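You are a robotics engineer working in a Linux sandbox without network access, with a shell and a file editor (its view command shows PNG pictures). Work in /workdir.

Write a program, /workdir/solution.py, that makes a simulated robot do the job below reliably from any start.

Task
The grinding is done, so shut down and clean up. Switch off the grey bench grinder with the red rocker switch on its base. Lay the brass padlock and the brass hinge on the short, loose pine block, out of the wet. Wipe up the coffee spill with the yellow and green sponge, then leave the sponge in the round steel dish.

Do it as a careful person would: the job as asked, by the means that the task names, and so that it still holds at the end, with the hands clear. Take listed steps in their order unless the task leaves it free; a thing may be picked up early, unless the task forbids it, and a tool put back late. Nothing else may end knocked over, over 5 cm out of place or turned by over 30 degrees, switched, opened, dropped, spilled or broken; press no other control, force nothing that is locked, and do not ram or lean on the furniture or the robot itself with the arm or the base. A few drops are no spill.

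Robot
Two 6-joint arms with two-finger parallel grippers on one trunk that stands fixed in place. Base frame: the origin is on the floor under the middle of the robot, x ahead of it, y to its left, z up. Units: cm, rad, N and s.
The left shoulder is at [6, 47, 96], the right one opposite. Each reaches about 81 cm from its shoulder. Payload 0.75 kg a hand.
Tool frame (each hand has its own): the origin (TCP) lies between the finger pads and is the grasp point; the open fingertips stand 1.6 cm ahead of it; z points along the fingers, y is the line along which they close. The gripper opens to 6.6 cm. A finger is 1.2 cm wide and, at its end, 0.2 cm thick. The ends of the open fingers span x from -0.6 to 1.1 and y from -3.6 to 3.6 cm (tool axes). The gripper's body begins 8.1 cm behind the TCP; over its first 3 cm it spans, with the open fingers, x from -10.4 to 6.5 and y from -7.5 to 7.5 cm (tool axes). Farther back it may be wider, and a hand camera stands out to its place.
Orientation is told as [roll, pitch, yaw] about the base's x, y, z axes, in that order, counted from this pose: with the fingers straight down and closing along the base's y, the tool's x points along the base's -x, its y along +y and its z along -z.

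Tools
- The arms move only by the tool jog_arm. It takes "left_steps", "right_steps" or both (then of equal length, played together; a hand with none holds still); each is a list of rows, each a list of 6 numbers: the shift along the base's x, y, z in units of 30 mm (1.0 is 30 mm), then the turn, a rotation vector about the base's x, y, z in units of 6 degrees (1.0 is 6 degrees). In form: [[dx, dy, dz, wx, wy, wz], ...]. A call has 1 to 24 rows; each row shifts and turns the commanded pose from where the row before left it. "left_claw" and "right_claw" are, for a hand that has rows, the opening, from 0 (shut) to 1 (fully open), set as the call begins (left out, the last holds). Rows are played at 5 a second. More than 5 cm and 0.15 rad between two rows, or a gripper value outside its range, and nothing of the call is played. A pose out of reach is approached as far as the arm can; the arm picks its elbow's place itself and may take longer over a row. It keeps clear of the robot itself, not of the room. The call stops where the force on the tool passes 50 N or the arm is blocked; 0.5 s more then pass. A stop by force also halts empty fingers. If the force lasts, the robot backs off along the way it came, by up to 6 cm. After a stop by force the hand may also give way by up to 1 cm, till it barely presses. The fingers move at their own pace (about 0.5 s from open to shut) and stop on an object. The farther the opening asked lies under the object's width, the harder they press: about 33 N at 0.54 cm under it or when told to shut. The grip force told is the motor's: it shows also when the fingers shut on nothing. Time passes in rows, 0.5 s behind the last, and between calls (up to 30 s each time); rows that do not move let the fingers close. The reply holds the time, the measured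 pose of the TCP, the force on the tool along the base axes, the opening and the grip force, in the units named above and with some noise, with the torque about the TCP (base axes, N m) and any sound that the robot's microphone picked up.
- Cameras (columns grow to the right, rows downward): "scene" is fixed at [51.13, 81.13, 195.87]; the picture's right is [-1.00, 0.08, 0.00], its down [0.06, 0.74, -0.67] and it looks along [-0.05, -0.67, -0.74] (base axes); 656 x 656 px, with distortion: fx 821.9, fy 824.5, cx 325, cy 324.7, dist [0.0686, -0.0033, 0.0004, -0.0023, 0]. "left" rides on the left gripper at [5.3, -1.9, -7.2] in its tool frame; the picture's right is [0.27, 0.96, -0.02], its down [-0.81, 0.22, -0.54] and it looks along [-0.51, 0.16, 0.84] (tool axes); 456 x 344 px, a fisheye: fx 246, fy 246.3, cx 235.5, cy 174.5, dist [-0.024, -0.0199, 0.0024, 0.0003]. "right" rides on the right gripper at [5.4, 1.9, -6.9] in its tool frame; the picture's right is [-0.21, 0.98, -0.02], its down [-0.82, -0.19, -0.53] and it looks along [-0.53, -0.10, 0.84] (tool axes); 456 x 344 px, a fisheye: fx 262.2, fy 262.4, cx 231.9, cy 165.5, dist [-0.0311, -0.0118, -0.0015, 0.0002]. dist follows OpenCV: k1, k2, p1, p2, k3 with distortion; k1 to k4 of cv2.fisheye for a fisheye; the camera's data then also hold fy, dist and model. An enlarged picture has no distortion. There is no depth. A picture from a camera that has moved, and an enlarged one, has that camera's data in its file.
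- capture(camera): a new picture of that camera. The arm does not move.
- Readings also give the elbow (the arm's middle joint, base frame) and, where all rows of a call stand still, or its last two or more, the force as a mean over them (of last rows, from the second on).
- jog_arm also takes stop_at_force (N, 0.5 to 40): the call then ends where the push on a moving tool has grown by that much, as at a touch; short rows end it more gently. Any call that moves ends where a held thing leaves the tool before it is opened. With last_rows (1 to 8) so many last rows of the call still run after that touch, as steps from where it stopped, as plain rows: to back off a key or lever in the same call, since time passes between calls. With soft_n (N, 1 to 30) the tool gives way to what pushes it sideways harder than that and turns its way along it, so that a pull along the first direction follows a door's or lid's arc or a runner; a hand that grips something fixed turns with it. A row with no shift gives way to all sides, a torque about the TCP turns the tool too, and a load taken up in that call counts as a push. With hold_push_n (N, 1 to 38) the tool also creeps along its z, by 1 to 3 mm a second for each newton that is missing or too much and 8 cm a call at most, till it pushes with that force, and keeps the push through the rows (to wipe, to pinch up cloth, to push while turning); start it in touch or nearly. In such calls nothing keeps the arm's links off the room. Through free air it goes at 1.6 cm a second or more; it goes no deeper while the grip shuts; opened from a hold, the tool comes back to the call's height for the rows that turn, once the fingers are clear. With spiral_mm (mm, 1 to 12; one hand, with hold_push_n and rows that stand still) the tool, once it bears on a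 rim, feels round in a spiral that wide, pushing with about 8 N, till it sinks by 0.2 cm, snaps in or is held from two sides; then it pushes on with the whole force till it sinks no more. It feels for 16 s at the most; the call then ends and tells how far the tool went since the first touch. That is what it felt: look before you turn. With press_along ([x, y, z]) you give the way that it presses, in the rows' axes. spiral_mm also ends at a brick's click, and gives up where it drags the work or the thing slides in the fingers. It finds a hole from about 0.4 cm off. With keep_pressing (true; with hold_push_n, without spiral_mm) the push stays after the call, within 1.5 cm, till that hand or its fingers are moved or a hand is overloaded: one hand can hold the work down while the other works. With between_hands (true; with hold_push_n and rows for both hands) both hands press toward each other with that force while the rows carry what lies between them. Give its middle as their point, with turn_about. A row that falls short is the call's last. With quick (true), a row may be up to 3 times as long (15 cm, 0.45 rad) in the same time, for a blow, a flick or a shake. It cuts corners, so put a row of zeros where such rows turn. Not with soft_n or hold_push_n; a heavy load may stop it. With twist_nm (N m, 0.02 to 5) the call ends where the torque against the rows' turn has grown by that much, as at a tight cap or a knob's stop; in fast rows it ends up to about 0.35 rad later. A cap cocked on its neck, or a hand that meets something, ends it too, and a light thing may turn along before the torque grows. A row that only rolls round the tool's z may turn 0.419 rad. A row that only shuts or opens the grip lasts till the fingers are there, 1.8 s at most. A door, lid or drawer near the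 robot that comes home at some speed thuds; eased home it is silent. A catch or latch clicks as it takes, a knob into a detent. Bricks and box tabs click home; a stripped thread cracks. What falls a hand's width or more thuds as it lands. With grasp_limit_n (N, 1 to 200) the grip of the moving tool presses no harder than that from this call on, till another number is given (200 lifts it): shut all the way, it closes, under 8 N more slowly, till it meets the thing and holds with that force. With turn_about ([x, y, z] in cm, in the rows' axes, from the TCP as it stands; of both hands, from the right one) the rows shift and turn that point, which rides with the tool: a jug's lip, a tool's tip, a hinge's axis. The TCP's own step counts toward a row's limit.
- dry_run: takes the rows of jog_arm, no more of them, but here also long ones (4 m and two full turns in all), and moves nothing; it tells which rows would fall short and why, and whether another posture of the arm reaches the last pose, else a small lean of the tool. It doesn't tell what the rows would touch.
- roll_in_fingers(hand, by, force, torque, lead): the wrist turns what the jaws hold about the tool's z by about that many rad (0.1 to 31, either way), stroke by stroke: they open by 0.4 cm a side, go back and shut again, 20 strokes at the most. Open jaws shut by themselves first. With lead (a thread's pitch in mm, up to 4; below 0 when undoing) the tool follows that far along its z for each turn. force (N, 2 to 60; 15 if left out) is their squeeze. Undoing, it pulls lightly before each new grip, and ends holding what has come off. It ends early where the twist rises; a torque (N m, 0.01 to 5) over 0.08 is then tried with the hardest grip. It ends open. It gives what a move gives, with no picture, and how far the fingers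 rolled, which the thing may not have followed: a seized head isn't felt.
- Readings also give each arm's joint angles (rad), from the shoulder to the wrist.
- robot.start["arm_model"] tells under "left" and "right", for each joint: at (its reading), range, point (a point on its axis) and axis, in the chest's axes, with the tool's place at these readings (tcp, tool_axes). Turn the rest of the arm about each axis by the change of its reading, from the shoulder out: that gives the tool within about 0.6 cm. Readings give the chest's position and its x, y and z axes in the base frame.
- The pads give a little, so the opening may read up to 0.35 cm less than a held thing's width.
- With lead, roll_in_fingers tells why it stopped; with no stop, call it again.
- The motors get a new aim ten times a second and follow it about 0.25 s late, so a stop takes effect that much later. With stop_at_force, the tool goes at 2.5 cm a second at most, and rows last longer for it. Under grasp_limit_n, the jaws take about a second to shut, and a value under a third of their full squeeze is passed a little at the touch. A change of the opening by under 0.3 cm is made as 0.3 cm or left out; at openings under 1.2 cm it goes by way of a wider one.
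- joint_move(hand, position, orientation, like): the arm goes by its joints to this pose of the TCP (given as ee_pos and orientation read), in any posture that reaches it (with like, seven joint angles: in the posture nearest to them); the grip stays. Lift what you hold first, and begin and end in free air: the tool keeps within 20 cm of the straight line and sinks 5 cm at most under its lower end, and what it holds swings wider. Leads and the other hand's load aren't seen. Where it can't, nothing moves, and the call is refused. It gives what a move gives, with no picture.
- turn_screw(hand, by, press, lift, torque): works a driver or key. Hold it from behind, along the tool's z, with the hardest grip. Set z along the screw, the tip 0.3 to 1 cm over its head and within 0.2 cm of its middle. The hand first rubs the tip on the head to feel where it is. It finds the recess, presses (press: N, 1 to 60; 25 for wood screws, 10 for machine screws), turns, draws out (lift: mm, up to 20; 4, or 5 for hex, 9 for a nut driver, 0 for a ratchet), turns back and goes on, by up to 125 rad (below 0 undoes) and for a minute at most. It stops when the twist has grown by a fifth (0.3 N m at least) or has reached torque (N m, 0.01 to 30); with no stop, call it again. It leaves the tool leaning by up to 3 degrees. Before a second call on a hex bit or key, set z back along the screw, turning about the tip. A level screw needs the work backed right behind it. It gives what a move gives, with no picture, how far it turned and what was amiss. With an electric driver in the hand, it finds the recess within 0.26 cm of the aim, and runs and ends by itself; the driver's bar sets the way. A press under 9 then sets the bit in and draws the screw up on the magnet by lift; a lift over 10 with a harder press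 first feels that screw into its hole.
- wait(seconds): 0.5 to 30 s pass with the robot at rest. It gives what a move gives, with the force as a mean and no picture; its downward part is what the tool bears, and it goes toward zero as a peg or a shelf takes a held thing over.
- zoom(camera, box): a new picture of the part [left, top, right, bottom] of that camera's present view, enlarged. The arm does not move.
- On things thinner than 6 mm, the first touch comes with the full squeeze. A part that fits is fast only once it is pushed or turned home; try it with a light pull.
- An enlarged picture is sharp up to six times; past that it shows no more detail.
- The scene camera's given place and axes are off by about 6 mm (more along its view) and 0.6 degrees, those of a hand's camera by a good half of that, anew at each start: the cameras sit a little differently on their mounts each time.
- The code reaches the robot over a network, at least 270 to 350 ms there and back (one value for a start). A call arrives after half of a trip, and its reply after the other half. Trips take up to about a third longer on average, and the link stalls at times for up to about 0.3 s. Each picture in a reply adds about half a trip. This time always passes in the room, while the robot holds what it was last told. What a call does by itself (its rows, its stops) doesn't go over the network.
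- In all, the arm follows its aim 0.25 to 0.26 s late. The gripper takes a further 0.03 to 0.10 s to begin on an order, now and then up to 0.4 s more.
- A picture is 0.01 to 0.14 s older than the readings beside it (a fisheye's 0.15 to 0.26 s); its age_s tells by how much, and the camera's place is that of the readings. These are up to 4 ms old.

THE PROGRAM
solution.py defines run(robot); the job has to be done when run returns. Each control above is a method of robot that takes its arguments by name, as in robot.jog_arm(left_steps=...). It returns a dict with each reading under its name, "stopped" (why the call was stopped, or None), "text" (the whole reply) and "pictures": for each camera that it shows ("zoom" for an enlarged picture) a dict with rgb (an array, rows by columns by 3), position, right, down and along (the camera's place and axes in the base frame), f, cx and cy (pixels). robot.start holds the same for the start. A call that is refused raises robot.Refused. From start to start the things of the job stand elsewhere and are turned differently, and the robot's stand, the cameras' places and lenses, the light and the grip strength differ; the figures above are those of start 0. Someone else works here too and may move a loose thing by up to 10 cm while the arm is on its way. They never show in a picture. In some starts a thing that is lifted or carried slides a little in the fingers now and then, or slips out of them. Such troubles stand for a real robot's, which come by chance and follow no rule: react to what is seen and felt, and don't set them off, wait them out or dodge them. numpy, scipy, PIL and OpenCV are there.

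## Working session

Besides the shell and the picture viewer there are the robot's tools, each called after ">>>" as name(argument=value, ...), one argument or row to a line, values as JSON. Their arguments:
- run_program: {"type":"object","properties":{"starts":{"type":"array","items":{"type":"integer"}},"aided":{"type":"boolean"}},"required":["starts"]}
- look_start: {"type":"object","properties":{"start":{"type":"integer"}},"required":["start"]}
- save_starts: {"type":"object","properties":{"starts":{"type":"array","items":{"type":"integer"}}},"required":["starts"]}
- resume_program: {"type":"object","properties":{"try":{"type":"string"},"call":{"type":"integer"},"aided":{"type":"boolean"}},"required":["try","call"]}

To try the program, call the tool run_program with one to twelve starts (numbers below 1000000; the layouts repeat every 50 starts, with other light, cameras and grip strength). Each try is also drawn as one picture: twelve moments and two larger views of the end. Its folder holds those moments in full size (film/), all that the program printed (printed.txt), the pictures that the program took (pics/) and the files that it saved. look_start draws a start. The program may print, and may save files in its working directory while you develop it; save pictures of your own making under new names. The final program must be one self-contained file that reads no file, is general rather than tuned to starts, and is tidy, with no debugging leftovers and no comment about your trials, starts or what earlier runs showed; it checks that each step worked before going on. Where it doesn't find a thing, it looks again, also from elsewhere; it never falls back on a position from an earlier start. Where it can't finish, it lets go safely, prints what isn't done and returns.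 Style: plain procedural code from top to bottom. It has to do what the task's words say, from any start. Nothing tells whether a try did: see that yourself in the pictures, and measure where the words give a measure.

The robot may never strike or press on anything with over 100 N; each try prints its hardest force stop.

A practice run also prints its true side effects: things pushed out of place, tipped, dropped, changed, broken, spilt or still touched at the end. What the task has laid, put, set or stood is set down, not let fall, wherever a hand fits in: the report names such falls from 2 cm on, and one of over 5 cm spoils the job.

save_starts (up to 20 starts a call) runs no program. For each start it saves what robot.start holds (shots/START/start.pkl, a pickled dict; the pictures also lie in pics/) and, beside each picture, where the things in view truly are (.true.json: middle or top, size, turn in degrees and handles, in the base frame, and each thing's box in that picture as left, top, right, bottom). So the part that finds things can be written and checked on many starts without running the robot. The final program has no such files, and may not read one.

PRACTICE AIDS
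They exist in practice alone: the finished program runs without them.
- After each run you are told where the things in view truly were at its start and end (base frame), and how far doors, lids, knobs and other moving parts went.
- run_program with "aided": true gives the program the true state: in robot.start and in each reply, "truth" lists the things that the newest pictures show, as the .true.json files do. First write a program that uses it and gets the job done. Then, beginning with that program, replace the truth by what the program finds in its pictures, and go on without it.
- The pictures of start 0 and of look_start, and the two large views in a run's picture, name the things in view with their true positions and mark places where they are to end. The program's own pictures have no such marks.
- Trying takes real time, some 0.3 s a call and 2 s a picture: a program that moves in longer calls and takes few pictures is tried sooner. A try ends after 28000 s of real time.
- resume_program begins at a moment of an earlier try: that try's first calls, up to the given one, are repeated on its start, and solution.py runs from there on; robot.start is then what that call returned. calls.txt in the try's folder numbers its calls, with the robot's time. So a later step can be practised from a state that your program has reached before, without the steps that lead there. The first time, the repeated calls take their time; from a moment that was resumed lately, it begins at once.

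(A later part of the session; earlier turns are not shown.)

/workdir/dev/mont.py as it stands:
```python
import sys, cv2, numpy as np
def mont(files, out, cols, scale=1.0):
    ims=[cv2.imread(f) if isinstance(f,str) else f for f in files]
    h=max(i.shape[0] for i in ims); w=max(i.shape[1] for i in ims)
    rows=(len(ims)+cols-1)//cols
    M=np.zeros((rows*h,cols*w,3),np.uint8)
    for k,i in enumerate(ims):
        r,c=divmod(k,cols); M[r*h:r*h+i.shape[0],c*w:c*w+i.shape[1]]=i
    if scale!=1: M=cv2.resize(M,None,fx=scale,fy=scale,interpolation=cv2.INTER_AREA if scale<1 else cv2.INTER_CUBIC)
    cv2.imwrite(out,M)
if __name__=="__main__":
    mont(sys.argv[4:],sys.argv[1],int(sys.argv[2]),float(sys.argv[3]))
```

```bash
cd /workdir && cat src/1_head.py src/2_see.py
```

```text
"""Switch off the grinder, lay the brass parts on the block, wipe the spill, stow the sponge.

The scene camera gives a map of the bench. Each picture of a hand's camera is laid on the wood
grain of that map, which tells where the hand really is; all goals are given in the map's frame.
Lengths are in cm and angles in degrees.
"""
from contextlib import suppress

import cv2
import numpy as np
from scipy.optimize import least_squares
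from scipy.spatial.transform import Rotation

BENCH = 86.0  # the height that the map gives to the bench top; the hands measure their own to it
MAP_MIDDLE, MAP_HALF = (55.0, 20.0), (42.0, 86.0)
HEIGHT = {'block': 4.4, 'plank': 4.4, 'sponge': 3.2, 'dish': 4.4, 'hinge': 0.2, 'padlock': 1.5,
          'rocker': 2.8}
DISH_RIM, DISH_FOOT = 7.4, 5.5
SHOULDER = {'left': np.array([6.0, 47.0, 96.0]), 'right': np.array([6.0, -47.0, 96.0])}
DOWN = np.diag([-1.0, 1.0, -1.0])
UP = np.array([0.0, 0.0, 1.0])


# ---------------------------------------------------------------- geometry

def unit(angle):
    return np.array([np.cos(np.radians(angle)), np.sin(np.radians(angle)), 0.0])


def heading(vector):
    return np.degrees(np.arctan2(vector[1], vector[0]))


def wrap(angle, period=360):
    return (angle + period / 2) % period - period / 2


def ramp(value, low, high):
    return np.clip((value - low) / (high - low), 0, 1)


def apart(a, b):
    return float(np.hypot(a[0] - b[0], a[1] - b[1]))


def at(place, height):
    """The point that high over the bench at this place."""
    return np.array([place[0], place[1], BENCH + height])


def within(thing, place):
    """A place along and across a thing, from its middle."""
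    offset = (np.asarray(place) - thing['place'])[..., :2]
    return offset @ np.array([unit(thing['yaw'])[:2], unit(thing['yaw'] + 90)[:2]]).T


def placed(thing, points):
    """Where points that are given about a thing lie on the map."""
    return Rotation.from_euler('z', thing['yaw'], degrees=True).apply(points) + thing['place']


def facing(thing, way):
    """A thing that is alike at both ends, its yaw counted toward the end that points this way."""
    return dict(thing, yaw=way + wrap(thing['yaw'] - way, 180))


def in_reach(places):
    return np.min([np.linalg.norm(places - shoulder, axis=-1) for shoulder in SHOULDER.values()], 0) < 84


def camera_axes(pic):
    return np.array([pic['right'], pic['down'], pic['along']], float)


def project(pic, points):
    """The pixels at which a picture shows these points."""
    seen = (np.asarray(points, float) - pic['position']) @ camera_axes(pic).T
    x, y, z = seen[..., 0], seen[..., 1], seen[..., 2]
    if pic.get('model') == 'fisheye':
        k = pic['dist']
        radius = np.maximum(np.hypot(x, y), 1e-9)
        t = np.arctan2(radius, z)
        scale = t * np.polyval([k[3], k[2], k[1], k[0], 1], np.minimum(t * t, 2)) / radius
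    else:
        scale = 1 / np.maximum(z, 1e-3)
    return np.stack([pic['cx'] + pic['f'] * x * scale,
                     pic['cy'] + pic.get('fy', pic['f']) * y * scale], -1)


def top_view(pic, middle, half, height, res):
    """A picture spread on a level plane: its colours, where it reaches, each pixel's place."""
    spans = [np.arange(-round(h * res), round(h * res) + 1) / res for h in np.broadcast_to(half, 2)]
    x, y = np.meshgrid(middle[0] + spans[0], middle[1] + spans[1])
    places = np.dstack([x, y, np.full_like(x, BENCH + height)])
    pixels = project(pic, places).astype(np.float32)
    rgb = cv2.remap(pic['rgb'], pixels, None, cv2.INTER_LINEAR)
    shown = cv2.remap(pic['usable'], pixels, None, cv2.INTER_NEAREST) > 0
    return rgb, shown, places


def blur(image, sigma):
    return cv2.GaussianBlur(image.astype(np.float32), (0, 0), sigma)


def grow(mask, pixels):
    size = 2 * int(pixels) + 1
    disc = cv2.getStructuringElement(cv2.MORPH_ELLIPSE, (size, size))
    return cv2.dilate(mask.astype(np.uint8), disc) > 0


# ---------------------------------------------------------------- finding things in pictures

# The least score at which a fit is believed wherever it lies.
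SURE = {'block': 0.85, 'plank': 0.8, 'sponge': 0.95, 'dish': 0.88, 'hinge': 0.8, 'padlock': 0.72}


def tints(rgb, wood):
    """Lightness, redness and yellowness, each as a logarithm against the bench's own colour."""
    log = np.log(rgb.astype(np.float32) + 6) - np.log(np.float32(wood) + 6)
    return log.mean(-1), log[..., 0] - log[..., 1], log[..., 1] - log[..., 2]


def bare_wood(rgb, wood):
    light, red, yellow = (blur(t, 1.5) for t in tints(rgb, wood))
    return (light > -1.0) & (abs(red) < 0.09) & (abs(yellow) < 0.11) & (red + yellow > -0.15)


def likeness(name, light, red, yellow):
    """How well each pixel's colour suits the thing, from 0 to 1."""
    if name == 'sponge':
        return ramp(-red, 0.3, 0.55)
    if name == 'dish':
        return ramp(-red - yellow, 0.1, 0.22)
    if name in ('block', 'plank'):
        return ramp(yellow, 0.02, 0.12) * ramp(red, -0.2, -0.1) - ramp(-yellow, 0.08, 0.16)
    glare = ramp(light, 0.35, 0.5)
    return np.maximum(ramp(yellow, 0.1, 0.35) * ramp(red, -0.25, -0.15) * ramp(red, 0.45, 0.3), glare)


def features(pic, name, middle, half, res):
    """Edge directions and colour likeness in a top view at the height of the thing's top."""
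    rgb, shown, places = top_view(pic, middle, half, HEIGHT[name], res)
    light, red, yellow = tints(rgb, pic['wood'])
    light, red, yellow = blur(light, res / 14), blur(red, res / 9), blur(yellow, res / 9)
    layers = np.dstack([light, 2 * red, 2 * yellow]) * (res / 8)
    gx, gy = cv2.Sobel(layers, -1, 1, 0), cv2.Sobel(layers, -1, 0, 1)
    xx, yy, xy = (gx * gx).sum(-1), (gy * gy).sum(-1), (gx * gy).sum(-1)
    strength = np.sqrt(xx + yy) + 1e-6
    weight = ~grow(~shown, res / 4) / (strength * (strength + 0.8))
    colour = (likeness(name, light, red, yellow) - 0.4) * shown
    return np.dstack([(xx - yy) * weight, 2 * xy * weight, colour]).astype(np.float32), places


def oblong(length, width, z, corner=0.0):
    angles = np.radians([a + b for a in (0, 90, 180, 270) for b in (0, 45, 90)])
    signs = np.repeat([[1, 1], [-1, 1], [-1, -1], [1, -1]], 3, axis=0)
    outline = signs * (np.array([length, width]) / 2 - corner)
    outline = outline + corner * np.c_[np.cos(angles), np.sin(angles)]
    return np.c_[outline, np.full(12, z)][list(range(12)) + [0]]


def arc(radius, z, first=0, last=360, x=0.0):
    return np.array([radius * unit(a) + [x, 0, z] for a in np.arange(first, last + 1, 10)])


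def shape(name):
    """The top and foot outlines of a thing's coloured body and its other edges.

    The origin lies under the place to grip it; the fingers close along y.
    """
    if name == 'block':
        return oblong(15, 9, 4.4), oblong(15, 9, 0), []
    if name == 'plank':
        return oblong(28, 6.6, 4.4), oblong(28, 6.6, 0), []
    if name == 'sponge':
        return oblong(9.35, 6.25, 3.2, 0.8), oblong(9.35, 6.25, 2.5, 0.8), []
    if name == 'dish':
        return arc(DISH_RIM, 4.4), arc(DISH_RIM, 4.3), []
    if name == 'hinge':
        knuckle = [np.array([[-3.8, y, 0.35], [3.8, y, 0.35]]) for y in (-0.35, 0.35)]
        return oblong(7.6, 6.3, 0.2), oblong(7.6, 6.3, 0), knuckle
    shackle = [np.r_[[[1.8, -r, 0.75]], arc(r, 0.75, -90, 90, 3.0), [[1.8, r, 0.75]]]
               for r in (0.85, 1.45)]
    return oblong(3.6, 4, 1.5, 0.2), oblong(3.6, 4, 0, 0.2), shackle


def outline(name, thing):
    top, _, others = shape(name)
    return placed(thing, np.concatenate([top] + others))


def outside(name, thing, places):
    """How far places lie beyond the outline of a thing's body."""
    if name == 'dish':
        return np.linalg.norm(within(thing, places), axis=-1) - DISH_RIM
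    return (abs(within(thing, places)) - shape(name)[0][:, :2].max(0)).max(-1)


def template(name, place, yaw, size, eye, res):
    """What features() gives for the thing at that place, as seen from the eye."""
    turn = Rotation.from_euler('z', yaw, degrees=True).as_matrix()
    eye = np.asarray(eye) - at(place, 0)

    def flat(points):
        rays = points * [size, size, 1] @ turn.T - eye
        return (eye + rays * (HEIGHT[name] - eye[2]) / rays[:, 2:])[:, :2] * res

    top, foot, others = shape(name)
    hull = cv2.convexHull(flat(np.r_[top, foot]).astype(np.float32))[:, 0]
    lines = [flat(top), np.r_[hull, hull[:1]]] + [flat(line) for line in others]
    half = int(max(abs(line).max() for line in lines) + res + 2)
    image = np.zeros((2 * half + 1, 2 * half + 1, 3), np.float32)
    count = 0
    for line in lines:
        run = np.r_[0, np.cumsum(np.linalg.norm(np.diff(line, axis=0), axis=1))]
        points = np.c_[tuple(np.interp(np.arange(0, run[-1], 0.5), run, c) for c in line.T)]
        along = np.gradient(points, axis=0)
        angle = 2 * np.arctan2(along[:, 0], -along[:, 1])
        columns, rows = np.rint(points + half).astype(int).T
        np.add.at(image, (rows, columns, 0), np.cos(angle))
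        np.add.at(image, (rows, columns, 1), np.sin(angle))
        count += len(points)
    image = blur(image * (1.5 / count), 0.8)
    inside = np.zeros(image.shape[:2], np.uint8)
    cv2.fillConvexPoly(inside, np.rint((hull + half) * 16).astype(np.int32), 1, shift=4)
    around = grow(inside, res) & (inside == 0)
    image[..., 2] = 0.5 * (inside / inside.sum() - around / around.sum())
    return image


def match(pic, name, middle, reach, yaws, sizes, res, count=1):
    """The best fits of a thing's shape within reach of a place, the best one first."""
    models = [(yaw, size, template(name, middle, yaw, size, pic['position'], res))
              for yaw in yaws for size in sizes]
    margin = max(len(model[2]) for model in models) // 2
    fine = 2 if res < 8 else 1
    half = (np.rint(np.asarray(reach) * res) + margin) / res
    image, places = features(pic, name, middle, half, res * fine)
    if fine > 1:
        image, places = np.ascontiguousarray(blur(image, 1)[::2, ::2]), places[::2, ::2]
    scores = []
    for _, _, model in models:
        cut = margin - len(model) // 2
        part = image[cut:image.shape[0] - cut, cut:image.shape[1] - cut]
        scores.append(cv2.matchTemplate(part, model, cv2.TM_CCORR))
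    places = places[margin:-margin, margin:-margin]
    best, which = np.where(in_reach(places), np.max(scores, 0), np.float32(-1)), np.argmax(scores, 0)
    fits = []
    for _ in range(count):
        row, column = np.unravel_index(best.argmax(), best.shape)
        yaw, size, _ = models[which[row, column]]
        fits.append({'place': at(places[row, column], 0), 'yaw': yaw,
                     'size': size, 'score': float(best[row, column])})
        cv2.circle(best, (int(column), int(row)), 8, -1, -1)
    return fits


def all_yaws(name, step):
    return np.arange(0, {'dish': 1, 'padlock': 360}.get(name, 180), step)


def paint_mark(pic, block):
    """How clearly a block's top shows a blue-green mark in its middle and bare pine round it."""
    rgb, shown, places = top_view(pic, block['place'], 9, HEIGHT['block'], 4)
    light, red, _ = (blur(t, 1.5) for t in tints(rgb, pic['wood']))
    top, middle = ((abs(within(block, places)) < half).all(-1) for half in ((6.5, 3.5), (2, 2)))
    greener = (np.median(red[top]) - red) * (abs(light - np.median(light[top])) < 0.3) * shown
    return ramp(greener[middle].max() - np.percentile(greener[top & ~middle], 85), 0.06, 0.11)


def refine(pic, name, thing):
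    """A closer fit of a thing that is roughly known."""
    res = 16 if name in ('hinge', 'padlock', 'sponge') else 8
    for reach, turn, growth in ((1.2, 4, 0.04), (0.4, 1.3, 0.02)):
        yaws = [0] if name == 'dish' else thing['yaw'] + turn * np.arange(-2, 3)
        sizes = thing['size'] + growth * np.arange(-1, 2)
        thing = match(pic, name, thing['place'], reach, yaws, sizes, res)[0]
    if name == 'block':
        thing['score'] += 0.2 * paint_mark(pic, thing)
    return thing


def find(pic, name, middle, reach, count=1):
    """The closely fitted candidates for a thing within reach of a place, the best one first."""
    res = 2 if name in ('block', 'plank', 'dish') else 4
    rough = match(pic, name, middle, reach, all_yaws(name, 10), [1.0], res, count)
    return sorted((refine(pic, name, fit) for fit in rough), key=lambda fit: -fit['score'])


def oddness(pic, name, thing):
    """How far a fit is from a yellowish thing that lies free on wood, from 0 to 1."""
    rgb, shown, places = top_view(pic, thing['place'], 12, HEIGHT[name], 6)
    light, red, yellow = (blur(t, 0.7) for t in tints(rgb, pic['wood']))
    beyond = outside(name, thing, places)
    wood = (light > -1) & (abs(red) < 0.14) & (abs(yellow - 0.12) < 0.24) | ~shown
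    return max(ramp(wood[(beyond > 1) & (beyond < 2.5)].mean(), 0.65, 0.35),
               ramp(np.median(red[beyond < -0.3]), 0.06, 0.16))


def search(pic, name, middle=MAP_MIDDLE, reach=MAP_HALF):
    """The believable fits of a thing anywhere in a wide area, the best one first."""
    fits = find(pic, name, middle, reach, 7)
    if name in ('block', 'hinge', 'padlock'):
        fits = [dict(fit, score=fit['score'] - 0.3 * oddness(pic, name, fit)) for fit in fits]
    return sorted((fit for fit in fits if fit['score'] > SURE[name]), key=lambda fit: -fit['score'])


def green_change(first, second):
    """The share of the sponge's green that shows in only one of two pictures from one place."""
    both = ~grow((first['usable'] & second['usable']) == 0, 3)
    a, b = (both & (tints(blur(pic['rgb'], 2), first['wood'])[1] < -0.45) for pic in (first, second))
    return (~grow(a == b, 2)).sum() / max((a | b).sum(), 500)


def blobs(mask, res, least, most):
    """The connected parts of a mask with an area between these bounds."""
    count, labels, stats, _ = cv2.connectedComponentsWithStats(mask.astype(np.uint8))
    return [labels == k for k in range(1, count) if least < stats[k, 4] / res ** 2 < most]


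def find_rocker(pic, middle, half):
    """The middle of the small red patch that is set in grey, or None."""
    res = 8
    rgb, shown, places = top_view(pic, middle, half, HEIGHT['rocker'], res)
    _, red, yellow = (blur(t, 0.8) for t in tints(rgb, pic['wood']))
    best, best_score = None, 0.25
    for blob in blobs(shown & (red > 0.28), res, 0.3, 16):
        around = grow(blob, res) & ~grow(blob, res / 2) & shown
        grey = np.mean((red + yellow)[around] < -0.1)
        score = ramp(grey, 0, 0.4) * min(np.percentile((red - yellow)[blob], 80), 1)
        place = places[blob].mean(0)
        if score > best_score and min(apart(place, s) for s in SHOULDER.values()) < 90:
            best, best_score = place, score
    return best


def find_spill(pic, middle=MAP_MIDDLE, half=MAP_HALF):
    """The places that the brown puddle covers, its highlights included, or None."""
    res = 4
    rgb, shown, places = top_view(pic, middle, half, 0, res)
    light, red, yellow = (blur(t, 0.7) for t in tints(rgb, pic['wood']))
    brownness = red + 0.4 * yellow
    brown = (brownness > 0.3) & (red > 0.1) & (light < -0.25)
    glint = (red + yellow < -0.15) & (light > 0.1) & grow(brown, 4 * res)
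    wet = ~grow(~grow((brown | glint) & shown & in_reach(places), 1), 1)
    bare = bare_wood(rgb, pic['wood'])
    best, best_score = None, 0.3
    for blob in blobs(grow(~grow(~wet, 2), 2), res, 12, 200):
        around = grow(blob, 2 * res) & ~grow(blob, res)
        score = np.where(shown, bare, 0.7)[around].mean() * ramp(np.percentile(brownness[blob], 85), 0.2, 0.7)
        if score > best_score:
            best, best_score = places[grow(blob, 2) & wet], score
    return best


def still_wet(pic, spill):
    """The places in and round the former spill that are browner than the bench about them."""
    res, half = 4, 14
    rgb, shown, places = top_view(pic, spill.mean(0), half, 0, res)
    former = np.zeros(shown.shape, bool)
    columns, rows = np.clip(np.rint((spill - places[0, 0])[:, :2] * res), 0, 2 * half * res).astype(int).T
    former[rows, columns] = True
    light, red, yellow = (blur(t, 1) for t in tints(rgb, pic['wood']))
    around = shown & grow(former, 4 * res) & ~grow(former, 2 * res)
    light, red, yellow = (t - np.median(t[around]) for t in (light, red, yellow))
    brown = (red + 0.4 * yellow > 0.14) & (red > 0.05) & (light < -0.08)
    return places[grow(former, 1.5 * res) & shown & brown]
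```

```bash
cd /workdir && cat src/3_hand.py src/4_arm.py; cat dev/hook.py
```

```text
# ---------------------------------------------------------------- where the hands really are

TIP = np.array([0.25, 0.0, 1.6])  # the middle of the fingers' ends, in tool axes
FINGER_EDGE = np.array([[-0.6, 0, 0.4], [-0.35, 0, 1.6], [0.85, 0, 1.6], [0.85, 0.15, 1.6],
                        [1.5, 1.4, -1.4]])  # what the camera sees of a finger; y from its pad


def read_pose(reply, hand):
    """The TCP's place and the tool's axes as the motors tell them."""
    axes = Rotation.from_euler('xyz', reply[hand + '_orientation']).as_matrix() @ DOWN
    return np.array(reply[hand + '_ee_pos'], float), axes


def corrected(pose, error):
    """The fingertips' place and the tool's axes on the map, for a pose that the motors tell."""
    place, axes = pose
    return place + axes @ TIP + error[3:], Rotation.from_rotvec(error[:3]).as_matrix() @ axes


def hand_pose(rig, hand):
    return corrected(read_pose(rig['reply'], hand), rig[hand]['error'])


def posed(pic, tip, axes):
    """A hand's picture, given about its fingertips in tool axes, with the hand at this pose."""
    right, down, along = camera_axes(pic) @ axes.T
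    return dict(pic, position=tip + axes @ pic['position'], right=right, down=down, along=along)


def camera_mount(start, hand):
    """The hand camera's given place and axes, about the fingertips and in tool axes."""
    pic = start['pictures'][hand]
    place, axes = read_pose(start, hand)
    right, down, along = camera_axes(pic) @ axes
    return {'position': (pic['position'] - place) @ axes - TIP,
            'right': right, 'down': down, 'along': along}


def camera_seat(pic, lightness, gap):
    """The camera's true place on the hand, from the outline of the dark, open fingers."""
    edge = np.concatenate([np.linspace(a, b, 2 + int(6 * np.linalg.norm(b - a)))[1:]
                           for a, b in zip(FINGER_EDGE, FINGER_EDGE[1:])]) + [0, gap / 2, 0]
    points, outward = [], []
    for side in (1, -1):
        points.append(edge * [1, side, 1] - TIP)
        along = np.gradient(project(pic, points[-1]), axis=0)
        outward.append(side * along[:, ::-1] * [1, -1] / np.linalg.norm(along, axis=1)[:, None])
    points, outward = np.concatenate(points), np.concatenate(outward)
    shift = np.zeros(3)
    for step, width in ((0.12, 3.0), (0.06, 1.5), (0.02, 1.0)):
        shifts = shift + step * np.mgrid[-8:9, -8:9, -8:9].reshape(3, -1).T
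        pixels = project(pic, points + shifts[:, None])
        outer, inner = (cv2.remap(lightness, (pixels + w * outward).astype(np.float32), None,
                                  cv2.INTER_LINEAR) for w in (width, -width))
        shift = shifts[np.argmax(((outer - inner) / (outer + inner + 60)).mean(1))]
    return pic['position'] - shift


def clear_of_fingers(pic, gap):
    """The part of a hand's picture that lies within the lens' circle and beside the fingers."""
    usable = np.zeros(pic['rgb'].shape[:2], np.uint8)
    cv2.circle(usable, (round(pic['cx']), round(pic['cy'])), round(0.52 * usable.shape[1]), 1, -1)
    finger = np.r_[FINGER_EDGE, [[2.1, 2.6, -4.5], [0, 4, -8], [-3, 0, -8], [-1.3, 0, -3]]]
    for side in (1, -1):
        outline = project(pic, (finger + [0, gap / 2, 0]) * [1, side, 1] - TIP)
        cv2.fillPoly(usable, [np.rint(outline).astype(np.int32)], 0)
    return cv2.erode(usable, np.ones((5, 5), np.uint8))


def wood_colour(rgb):
    """The bench's colour, from pixels of which most show the bench."""
    warm = rgb[(rgb[:, 0] > 1.12 * rgb[:, 2]) & (rgb[:, 0] > 60)]
    if len(warm) < 20:
        return None
    return np.median(warm[warm[:, 0] >= np.percentile(warm[:, 0], 30)], 0)


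def grain(pic, middle, half, res):
    """The fine pattern of the bare bench in a top view, where it shows, and the pixels' places."""
    rgb, shown, places = top_view(pic, middle, half, 0, res)
    bare = ~grow(~(shown & bare_wood(rgb, pic['wood'])), 2)
    light = np.log(rgb.sum(2, dtype=np.float32) + 12) * bare
    fine, coarse = (blur(light, s) / (blur(bare, s) + 1e-6) for s in (0.9, 5))
    return np.clip((fine - coarse) * bare, -0.08, 0.08), bare, places


def register(chart, pic, pose, guess):
    """The error of a hand's read pose that lays its picture on the map, or None."""
    res, patch = 8, 16
    tip, axes = corrected(pose, guess)
    middle = tip - 4 * axes[:, 0]
    known, known_bare, places = grain(chart, middle, 22, res)
    error = guess
    for reach in (40, 12, 6):
        view = posed(pic, *corrected(pose, error))
        seen, seen_bare, _ = grain(view, middle, 22, res)
        padded = np.pad(known, reach)
        worth = (cv2.blur(np.float32(seen_bare), (2 * patch,) * 2) > 0.7) & grow(known_bare, reach)
        spots, found = [], []
        for row, column in np.argwhere(worth[patch:-patch:12, patch:-patch:12]) * 12:
            wide = 2 * (patch + reach)
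            scores = cv2.matchTemplate(padded[row:row + wide, column:column + wide],
                                       seen[row:row + 2 * patch, column:column + 2 * patch],
                                       cv2.TM_CCOEFF_NORMED)
            _, score, _, peak = cv2.minMaxLoc(scores)
            if score > 0.45:
                spots.append(places[row + patch, column + patch])
                found.append(spots[-1] + [(peak[0] - reach) / res, (peak[1] - reach) / res, 0])
        if len(spots) < 10:
            return None
        pixels = project(view, spots)

        def misfit(trial):
            misses = project(posed(pic, *corrected(pose, trial)), found) - pixels
            return np.r_[misses.ravel(), (trial - guess) * np.repeat([150, 5], 3)]

        for scale in (reach / 3, 1.5):
            error = least_squares(misfit, error, loss='cauchy', f_scale=scale).x
    agreeing = np.linalg.norm(misfit(error)[:-6].reshape(-1, 2), axis=1) < 2.5
    needed = min(40, 12 + np.linalg.norm((error - guess) * np.repeat([250, 10], 3)))
    sound = agreeing.sum() >= needed and agreeing.mean() > 0.55 and np.linalg.norm(error[:3]) < 0.2
    return error if sound else None


def locate_hand(rig, hand, shot):
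    """Lay a hand's picture on the map and keep what it tells of the hand's pose."""
    arm, gap = rig[hand], rig['reply'][hand + '_finger_gap']
    pic = dict(shot, **arm['mount'])
    axes = camera_axes(shot).T @ camera_axes(pic)
    pose = shot['position'] - axes @ (pic['position'] + TIP), axes
    if gap > 6.5:
        arm['open views'].append(shot['rgb'].max(2))
        arm['seat'] = camera_seat(pic, np.mean(arm['open views'], 0, dtype=np.float32), gap)
    pic['position'] = arm['seat']
    pic['usable'] = clear_of_fingers(pic, gap)
    tip, axes = corrected(pose, arm['error'])
    rgb, shown, _ = top_view(posed(pic, tip, axes), tip, 22, 0, 2)
    charted = top_view(rig['map'], tip, 22, 0, 2)[0]
    wood = wood_colour(rgb[shown & bare_wood(charted, rig['map']['wood'])])
    pic['wood'] = arm['wood'] = arm.get('wood', rig['map']['wood']) if wood is None else wood
    error = register(rig['bare map'], pic, pose, arm['error'])
    if error is not None:
        arm['error'] = error
    return dict(posed(pic, *corrected(pose, arm['error'])), located=error is not None)


# ---------------------------------------------------------------- moving the arms

WRIST = 20.0  # from the wrist's middle to the TCP
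ARM_LENGTH = 60.6  # from the shoulder to the wrist, in two nearly equal links
FULL_STRETCH = 59.3  # the farthest that the wrist works from the shoulder
TRAVEL = 11.0  # the fingertips' height over the bench between two places
# How far friction keeps each joint behind its aim, in rad; the shoulder's is for a full stretch.
FRICTION_LAG = np.array([2.2, 22, 0, 8, 2.2, 3.2, 3.5]) / 1000


def tool_axes(yaw, lean=0.0, side=0.0):
    """Fingers down and closing across yaw, then their tips leant toward yaw and to its left."""
    return Rotation.from_euler('ZXY', [yaw, side, -lean], degrees=True).as_matrix() @ DOWN


def bearing(hand, place):
    return heading(place - SHOULDER[hand])


def uncorrected(rig, hand, tip, axes):
    """What the motors have to read for the hand to be at this pose on the map."""
    error = rig[hand]['error']
    axes = Rotation.from_rotvec(-error[:3]).as_matrix() @ axes
    return tip - error[3:] - axes @ TIP, axes


def stretch(rig, hand, tip, axes):
    place, axes = uncorrected(rig, hand, tip, axes)
    return np.linalg.norm(place - WRIST * axes[:, 2] - SHOULDER[hand])


def wrist_bend(rig, hand, tip, axes):
    """How much more steeply than the forearm the tool points down; near zero the wrist may flip."""
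    place, axes = uncorrected(rig, hand, tip, axes)
    wrist = place - WRIST * axes[:, 2] - SHOULDER[hand]
    length = np.linalg.norm(wrist)
    forearm = np.arccos(min(1, length / ARM_LENGTH)) - np.arcsin(wrist[2] / length)
    return np.degrees(np.arctan2(-axes[2, 2], axes[:, 2] @ unit(heading(wrist))) - forearm)


def drawn_in(rig, hand, tip, axes, most):
    """A place, shifted toward the shoulder as far as it takes to keep the stretch under a bound."""
    for _ in range(3):
        tip = tip - max(0, stretch(rig, hand, tip, axes) - most) * unit(bearing(hand, tip))
    return tip


def about_shoulder(hand, place, axes):
    """A pose as radius, bearing, height, yaw against the bearing, lean and side lean."""
    yaw, side, pitch = Rotation.from_matrix(axes @ DOWN).as_euler('ZXY', degrees=True)
    way = bearing(hand, place)
    return np.array([apart(place, SHOULDER[hand]), way, place[2], wrap(yaw - way), -pitch, side])


def rows_between(hand, first, last, step):
    """Rows that swing the hand round its shoulder from one read pose to another."""
    first, last = about_shoulder(hand, *first), about_shoulder(hand, *last)
    for count in range(2, 300):
        way = np.linspace(first, last, count)
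        places = [SHOULDER[hand] * [1, 1, 0] + w[0] * unit(w[1]) + w[2] * UP for w in way]
        axes = Rotation.from_matrix([tool_axes(w[1] + w[3], w[4], w[5]) for w in way])
        shifts, turns = np.diff(places, axis=0), (axes[1:] * axes[:-1].inv()).as_rotvec()
        if max(np.linalg.norm(shifts, axis=1)) <= step and max(np.linalg.norm(turns, axis=1)) <= 0.12:
            break
    return np.c_[shifts / 3, np.degrees(turns) / 6]


def joint_rows(rig, hand, angles):
    """For each joint, the row that moves the hand as turning that joint does, per rad."""
    model = rig['robot'].start['arm_model'][hand]
    points, axes = np.vstack([model['point'], model['tcp']]), np.array(model['axis'])
    for k in reversed(range(len(axes))):
        turn = Rotation.from_rotvec(axes[k] * (angles[k] - model['at'][k]))
        points[k:], axes[k:] = turn.apply(points[k:] - points[k]) + points[k], turn.apply(axes[k:])
    return np.c_[np.cross(axes, points[-1] - points[:-1]) / 3, np.degrees(axes) / 6]


def lead_joints(rig, hand, rows):
    """The rows with the lead added that each joint needs against friction where it turns back."""
    angles, lead = np.array(rig['reply'][hand + '_joint angles']), rig[hand]['lead']
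    basis, resting, led = joint_rows(rig, hand, angles), angles, []
    for row in rows:
        angles = angles + np.clip(np.linalg.lstsq(basis.T, row, rcond=1e-3)[0], -0.4, 0.4)
        moving, before, earlier = abs(angles - resting) > FRICTION_LAG / 10, lead, basis
        basis = joint_rows(rig, hand, angles)
        lag = FRICTION_LAG * [1, (np.sin(angles[1] + 0.2) + np.sin(angles[1] + angles[3])) / 2, 1, 1, 1, 1, 1]
        lead = np.where(moving, np.sign(angles - resting) * lag, lead)
        resting = np.where(moving, angles, resting)
        turning, row = (lead - before) @ earlier, row + lead @ (basis - earlier)
        led += [turning, row] if np.linalg.norm(turning) > 0.15 else [turning + row]
    rig[hand]['lead'] = lead
    return np.array(led).tolist()


def jog(rig, hand, rows, claw=None):
    """Play rows with one hand; tells whether they ran to their end."""
    options = {} if claw is None else {hand + '_claw': claw}
    for first in range(0, len(rows), 24):
        rig['reply'] = rig['robot'].jog_arm(**{hand + '_steps': rows[first:first + 24]}, **options)
        rig['clicks'] += 'click' in rig['reply']['text']
        if rig['reply']['stopped']:
            rig[hand]['lead'] = np.zeros(7)
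            return False
    return True


def set_claw(rig, hand, claw):
    for _ in range(3):
        if jog(rig, hand, [[0.0] * 6] * 3, claw):
            break


def finger_gap(rig, hand):
    return rig['reply'][hand + '_finger_gap']


def finger_force(rig, hand):
    return rig['reply'][hand + '_finger_force']


def holds(rig, hand):
    return finger_gap(rig, hand) > 0.12 and finger_force(rig, hand) > 1.5


def move(rig, hand, tip, axes=None, step=3.5, claw=None):
    """One move of the fingertips toward a place on the map; the soft arm ends a little off it."""
    axes = hand_pose(rig, hand)[1] if axes is None else axes
    goal = uncorrected(rig, hand, drawn_in(rig, hand, tip, axes, FULL_STRETCH + 0.6), axes)
    for _ in range(4):
        rows = rows_between(hand, read_pose(rig['reply'], hand), goal, step)
        if jog(rig, hand, lead_joints(rig, hand, rows) + [[0.0] * 6], claw):
            return True
        # A soft thing that shifts in the grip is told as having left it while the fingers still press.
        if 'left the tool' not in rig['reply']['text'] or not holds(rig, hand):
            break
    return False


def settle(rig, hand, tip, axes, tolerance=0.15, step=3.5):
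    """Move, then make up for what the arm falls short; tells whether it came near the place."""
    for _ in range(5):
        if not move(rig, hand, tip, axes, step):
            return False
        miss = np.linalg.norm((hand_pose(rig, hand)[0] - tip) * [1, 1, 0.5])
        if miss < tolerance:
            break
    return miss < 1.0


def rise(rig, hand, height=TRAVEL):
    """Lift the hand, and draw it in as far as its reach requires."""
    tip, axes = hand_pose(rig, hand)
    if tip[2] < BENCH + height - 1:
        move(rig, hand, drawn_in(rig, hand, at(tip, height), axes, FULL_STRETCH), step=2)


def park(rig, hand):
    """Put the hand beside the trunk, where it hides nothing, and right its wrist if that flipped."""
    robot, place = rig['robot'], np.array([9.0, np.sign(SHOULDER[hand][1]) * 21, 108.5])
    way = bearing(hand, place)
    if apart(hand_pose(rig, hand)[0], place) > 5:
        rise(rig, hand)
        move(rig, hand, place, tool_axes(way))
    if abs(rig['reply'][hand + '_joint angles'][4]) > 2:
        with suppress(robot.Refused):
            rig['reply'] = robot.joint_move(
                hand=hand, position=place.tolist(), orientation=[0, 0, float(np.radians(way))],
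                like=robot.start[hand + '_joint angles'])


def look(rig, hand):
    """A new picture of the hand's camera, laid on the map."""
    return locate_hand(rig, hand, rig['robot'].capture(camera=hand)['pictures'][hand])


def pinhole(pic):
    return np.array([[pic['f'], 0, pic['cx']], [0, pic['f'], pic['cy']], [0, 0, 1]]) @ camera_axes(pic)


def scene_picture(rig):
    """A sharp picture of the whole scene, joined from four enlarged quarters."""
    scene = rig['robot'].start['pictures']['scene']
    rows, columns = scene['rgb'].shape[:2]
    chart = {key: np.array(scene[key]) for key in ('position', 'right', 'down', 'along')}
    chart.update(f=2 * scene['f'], cx=2 * scene['cx'], cy=2 * scene['cy'],
                 rgb=np.zeros((2 * rows, 2 * columns, 3), np.uint8),
                 usable=np.zeros((2 * rows, 2 * columns), np.uint8))
    for left, top in ((0, 0), (0.48, 0), (0, 0.48), (0.48, 0.48)):
        box = np.array([left, top, left + 0.52, top + 0.52]) * [columns, rows, columns, rows]
        tile = rig['robot'].zoom(camera='scene', box=box.astype(int).tolist())['pictures']['zoom']
        layers = np.dstack([tile['rgb'], np.full(tile['rgb'].shape[:2], 255, np.uint8)])
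        layers = cv2.warpPerspective(layers, pinhole(chart) @ np.linalg.inv(pinhole(tile)),
                                     (2 * columns, 2 * rows), flags=cv2.INTER_CUBIC)
        whole = ~grow(layers[..., 3] < 255, 2)
        chart['rgb'][whole], chart['usable'][whole] = layers[whole, :3], 1
    rgb, shown, _ = top_view(chart, (50, 20), (22, 70), 0, 2)
    chart['wood'] = wood_colour(rgb[shown])
    return chart


def survey(rig):
    for hand in SHOULDER:
        park(rig, hand)
    rig['map'] = scene_picture(rig)


def new_rig(robot):
    rig = {'robot': robot, 'reply': robot.start, 'clicks': 0, 'things': {}, 'laid': {},
           'map without': {}, 'hidden': {'padlock': [], 'hinge': [], 'sponge': []}}
    for hand in SHOULDER:
        mount = camera_mount(robot.start, hand)
        rig[hand] = {'mount': mount, 'seat': mount['position'], 'open views': [],
                     'error': np.zeros(6), 'lead': np.zeros(7)}
    return rig



# ---- dev hooks
import pickle, time
np.set_printoptions(precision=2,suppress=True,linewidth=170)
_STD=('time_s','left_','right_','chest','right joints','left joints')
_log=open('log.txt','w'); _n=[0]
def LOG(*a): print(*a,file=_log,flush=True)
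def SHOW(rig,hand,tag='',out=print):
    r=rig['reply']; tip,axes=hand_pose(rig,hand); v=about_shoulder(hand,tip,axes)
    out(tag,'t%.0f'%r['time_s'],hand[0],tip-[0,0,BENCH],'r%.1f ylS'%v[0],np.r_[wrap(v[1]+v[3]),v[4:]].round(1),'W%.1f'%stretch(rig,hand,tip,axes),'F',np.round(r[hand+'_contact_force']),'gap',r[hand+'_finger_gap'],r[hand+'_finger_force'],[l[:200] for l in r['text'].split('\n') if not l.startswith(_STD)] or '')
_jog=jog
def jog(rig,hand,rows,claw=None):
    import sys
    ok=_jog(rig,hand,rows,claw); f=sys._getframe(1)
    while f.f_code.co_name in('move','settle','set_claw'): f=f.f_back
    SHOW(rig,hand,'  %s[%d]'%(f.f_code.co_name,len(rows)),LOG)
    if 'out of reach' in rig['reply']['text']: print('SHORT(%s)'%f.f_code.co_name,end=' ')
    q=rig['reply'][hand+'_joint angles']
    if abs(q[4])>1.6: print('Q5(%s %.1f)'%(f.f_code.co_name,q[4]),end=' ')
    if not ok and 'left the' in rig['reply']['text']: print('LEFT(%s %.1f %.0fN)'%(f.f_code.co_name,finger_gap(rig,hand),finger_force(rig,hand)),end=' ')
    elif not ok: SHOW(rig,hand,'STOP in %s'%f.f_code.co_name)
    return ok
def SZ(rig,P,rad=14):
    sc=rig['robot'].start['pictures']['scene']; u=project(dict(sc,model=None),P); r=rad*sc['f']/np.linalg.norm(np.array(P)-sc['position']); u=np.clip(u,r,656-r)
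    z=rig['robot'].zoom(camera='scene',box=[int(u[0]-r),int(u[1]-r),int(u[0]+r),int(u[1]+r)]); _n[0]+=1
    cv2.imwrite('d%03d_z.png'%_n[0],z['pictures']['zoom']['rgb'][...,::-1]); return z
_look=look
def look(rig,hand):
    pic=_look(rig,hand); _n[0]+=1; e=rig[hand]['error']
    SHOW(rig,hand,'LOOK %d %s err %s %s'%(_n[0],pic['located'],np.degrees(e[:3]).round(1),e[3:]),LOG)
    cv2.imwrite('d%03d_%s.png'%(_n[0],hand[0]),pic['rgb'][...,::-1]); pickle.dump(pic,open('d%03d.pkl'%_n[0],'wb')); return pic
_survey=survey
def survey(rig):
    _survey(rig); _n[0]+=1; LOG('SURVEY',_n[0]); pickle.dump(rig['map'],open('map%03d.pkl'%_n[0],'wb'))
def _fmt(o):
    if isinstance(o,dict): return '{'+' '.join('%s=%s'%(k[:3],_fmt(v)) for k,v in o.items())+'}' if len(o)<7 else '{..}'
    if isinstance(o,(tuple,list)): return '('+','.join(map(_fmt,o))+')' if len(o)<5 else '[%d]'%len(o)
    if isinstance(o,(float,np.floating)): return '%.2f'%o
    if isinstance(o,np.ndarray): return str(o.round(1)) if o.size<7 else 'arr%d'%len(o)
    return str(o)
def _trace(name):
    f=globals()[name]
    def g(*a,**k):
        r=f(*a,**k); LOG('>',name,*[x for x in a if isinstance(x,str)],'->',_fmt(a[0]['things'] if name=='take_stock' else r)); return r
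    globals()[name]=g
for _f in 'take_stock spot find_rocker finger_lean pick put hover_over grip_dish pose_in_dish pose_on_block lies_on_block lies_in_dish search_bench still_wet target_stayed set_down grip_sponge'.split():
    if _f in globals(): _trace(_f)
_creep=creep
def creep(rig,hand,contact,way,*a,**k):
    r=_creep(rig,hand,contact,way,*a,**k); LOG('> creep ended',hand_pose(rig,hand)[0]-contact,'clicks',rig['clicks']); SZ(rig,hand_pose(rig,hand)[0]+4*way*[1,1,0],11); return r
_sp=scene_picture
def scene_picture(rig):
    import sys
    m=_sp(rig)
    if sys._getframe(1).f_code.co_name!='survey': _n[0]+=1; LOG('SCENE',_n[0]); pickle.dump(m,open('map%03d.pkl'%_n[0],'wb'))
    return m
_lg=let_go
def let_go(rig,hand,name):
    p=hand_pose(rig,hand)[0]; _lg(rig,hand,name); SZ(rig,p,11)
_sob=fit_on_block
def fit_on_block(rig,pic,name):
    r=_sob(rig,pic,name); print('%s%s%.2f'%('HAND ' if 'located' in pic else '',name[0].upper(),r['score']),end=' '); return r
_sb=search_bench
def search_bench(rig): print('SEARCH',end=' '); return _sb(rig)
_sw=spill_left
def spill_left(*a,**k):
    r=_sw(*a,**k); print('wet%d'%len(r),end=' '); return r
_wi=within
def within(thing,place):
    import sys
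    r=_wi(thing,place); f=sys._getframe(1)
    if f.f_code.co_name=='grip_sponge':
        L=f.f_locals; print('%s%.1f/%.0f'%('' if L['push'] else '|',r[0]+5.3,L['side']*wrap(thing['yaw']-heading(-hand_pose(L['rig'],L['hand'])[1][:,0]))),end=' ')
    return r
_gc=green_change
def green_change(*a):
    r=_gc(*a); print('g%.2f'%r,end=' '); return r
_ts=target_stayed
def target_stayed(*a):
    r=_ts(*a); print('T%d'%r,end=' '); return r
_pk=pick
def pick(rig,hand,name):
    r=_pk(rig,hand,name); print('%s:%s%s'%(hand[0],name[:3],'' if r else ' FAIL'),end=' '); return r
_gd=grip_dish
def grip_dish(*a):
    r=_gd(*a); print('dish%d'%r,end=' '); return r
```

```bash
cd /workdir && python3 dev/df.py 041; cat dev/df.py; cat dev/tv.py; cat dev/zm.py
```

```text
exec(open('/workdir/dev/ds.py').read())
# df.py RUN [size cols]: last map from above, with what differs from the first one outlined
ims=[]; res=float(sys.argv[2]) if len(sys.argv)>2 else 3.2
for R in sorted(glob.glob('/workdir/runs/%s*'%sys.argv[1])):
    F=sorted(glob.glob(R+'/map*.pkl')); a,b=[top_view(pickle.load(open(f,'rb')),(55,18),(36,68),0,res)[0][::-1,::-1].transpose(1,0,2).copy() for f in(F[0],F[-1])]
    d=np.log(blur(a,1.2)+25)-np.log(blur(b,1.2)+25); d=abs(d-np.median(d,(0,1))).max(2)>.09
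    b=b[...,::-1].copy(); b[grow(d,2)&~grow(d,1)]=(255,0,255); cv2.putText(b,R.split('start')[-1],(3,14),0,.5,(0,255,255)); ims.append(b)
mont(ims,'/workdir/dev/m1.png',int(sys.argv[3]) if len(sys.argv)>3 else 3)
# tv.py RUN x y half height files... : top views of saved pictures round a place
import sys
exec(open('/workdir/dev/ds.py').read())
sys.path.insert(0,'/workdir/dev')
from mont import mont
import pickle,glob
r=sys.argv[1]; x,y,half,h=map(float,sys.argv[2:6]); out=[]
for n in sys.argv[6:]:
    f=(glob.glob(f'runs/{r}/map{int(n):03d}.pkl')+glob.glob(f'runs/{r}/d{int(n):03d}.pkl'))[0]
    p=pickle.load(open(f,'rb')); rgb,shown,_=top_view(p,(x,y),half,h,160/half)
    rgb=(rgb*np.where(shown,1,0.5)[...,None]).astype(np.uint8)
    m=np.ascontiguousarray(rgb.transpose(1,0,2)[::-1,::-1,::-1]); cv2.putText(m,n,(3,14),0,0.5,(0,255,255),1); out.append(m)
mont(out,'/workdir/dev/m1.png',4)
import sys,glob,cv2,numpy as np; sys.path.insert(0,'/workdir/dev')
from mont import mont
# zm.py size cols RUNGLOB:slice ...
size,cols=int(sys.argv[1]),int(sys.argv[2]); F=[]
for a in sys.argv[3:]:
    r,sl=a.split('@'); f=sorted(glob.glob(sorted(glob.glob('/workdir/runs/%s'%r))[-1]+'/d[0-9]*.png'))
    if ':' in sl: F+=eval('f['+sl+']')
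    else: F+=[x for n in sl.split(',') for x in f if '/d%03d'%int(n) in x]
def one(i):
    m=cv2.imread(i)
    if m.shape[0]==m.shape[1]: c=m.shape[0]//8; m=m[c:-c]
    k=size/m.shape[1]; m=cv2.resize(m,None,fx=k,fy=k,interpolation=cv2.INTER_AREA); cv2.putText(m,i.split('start')[-1][:-4],(3,14),0,0.5,(0,255,255),1); return m
mont([one(i) for i in F],'/workdir/dev/m1.png',cols)
```

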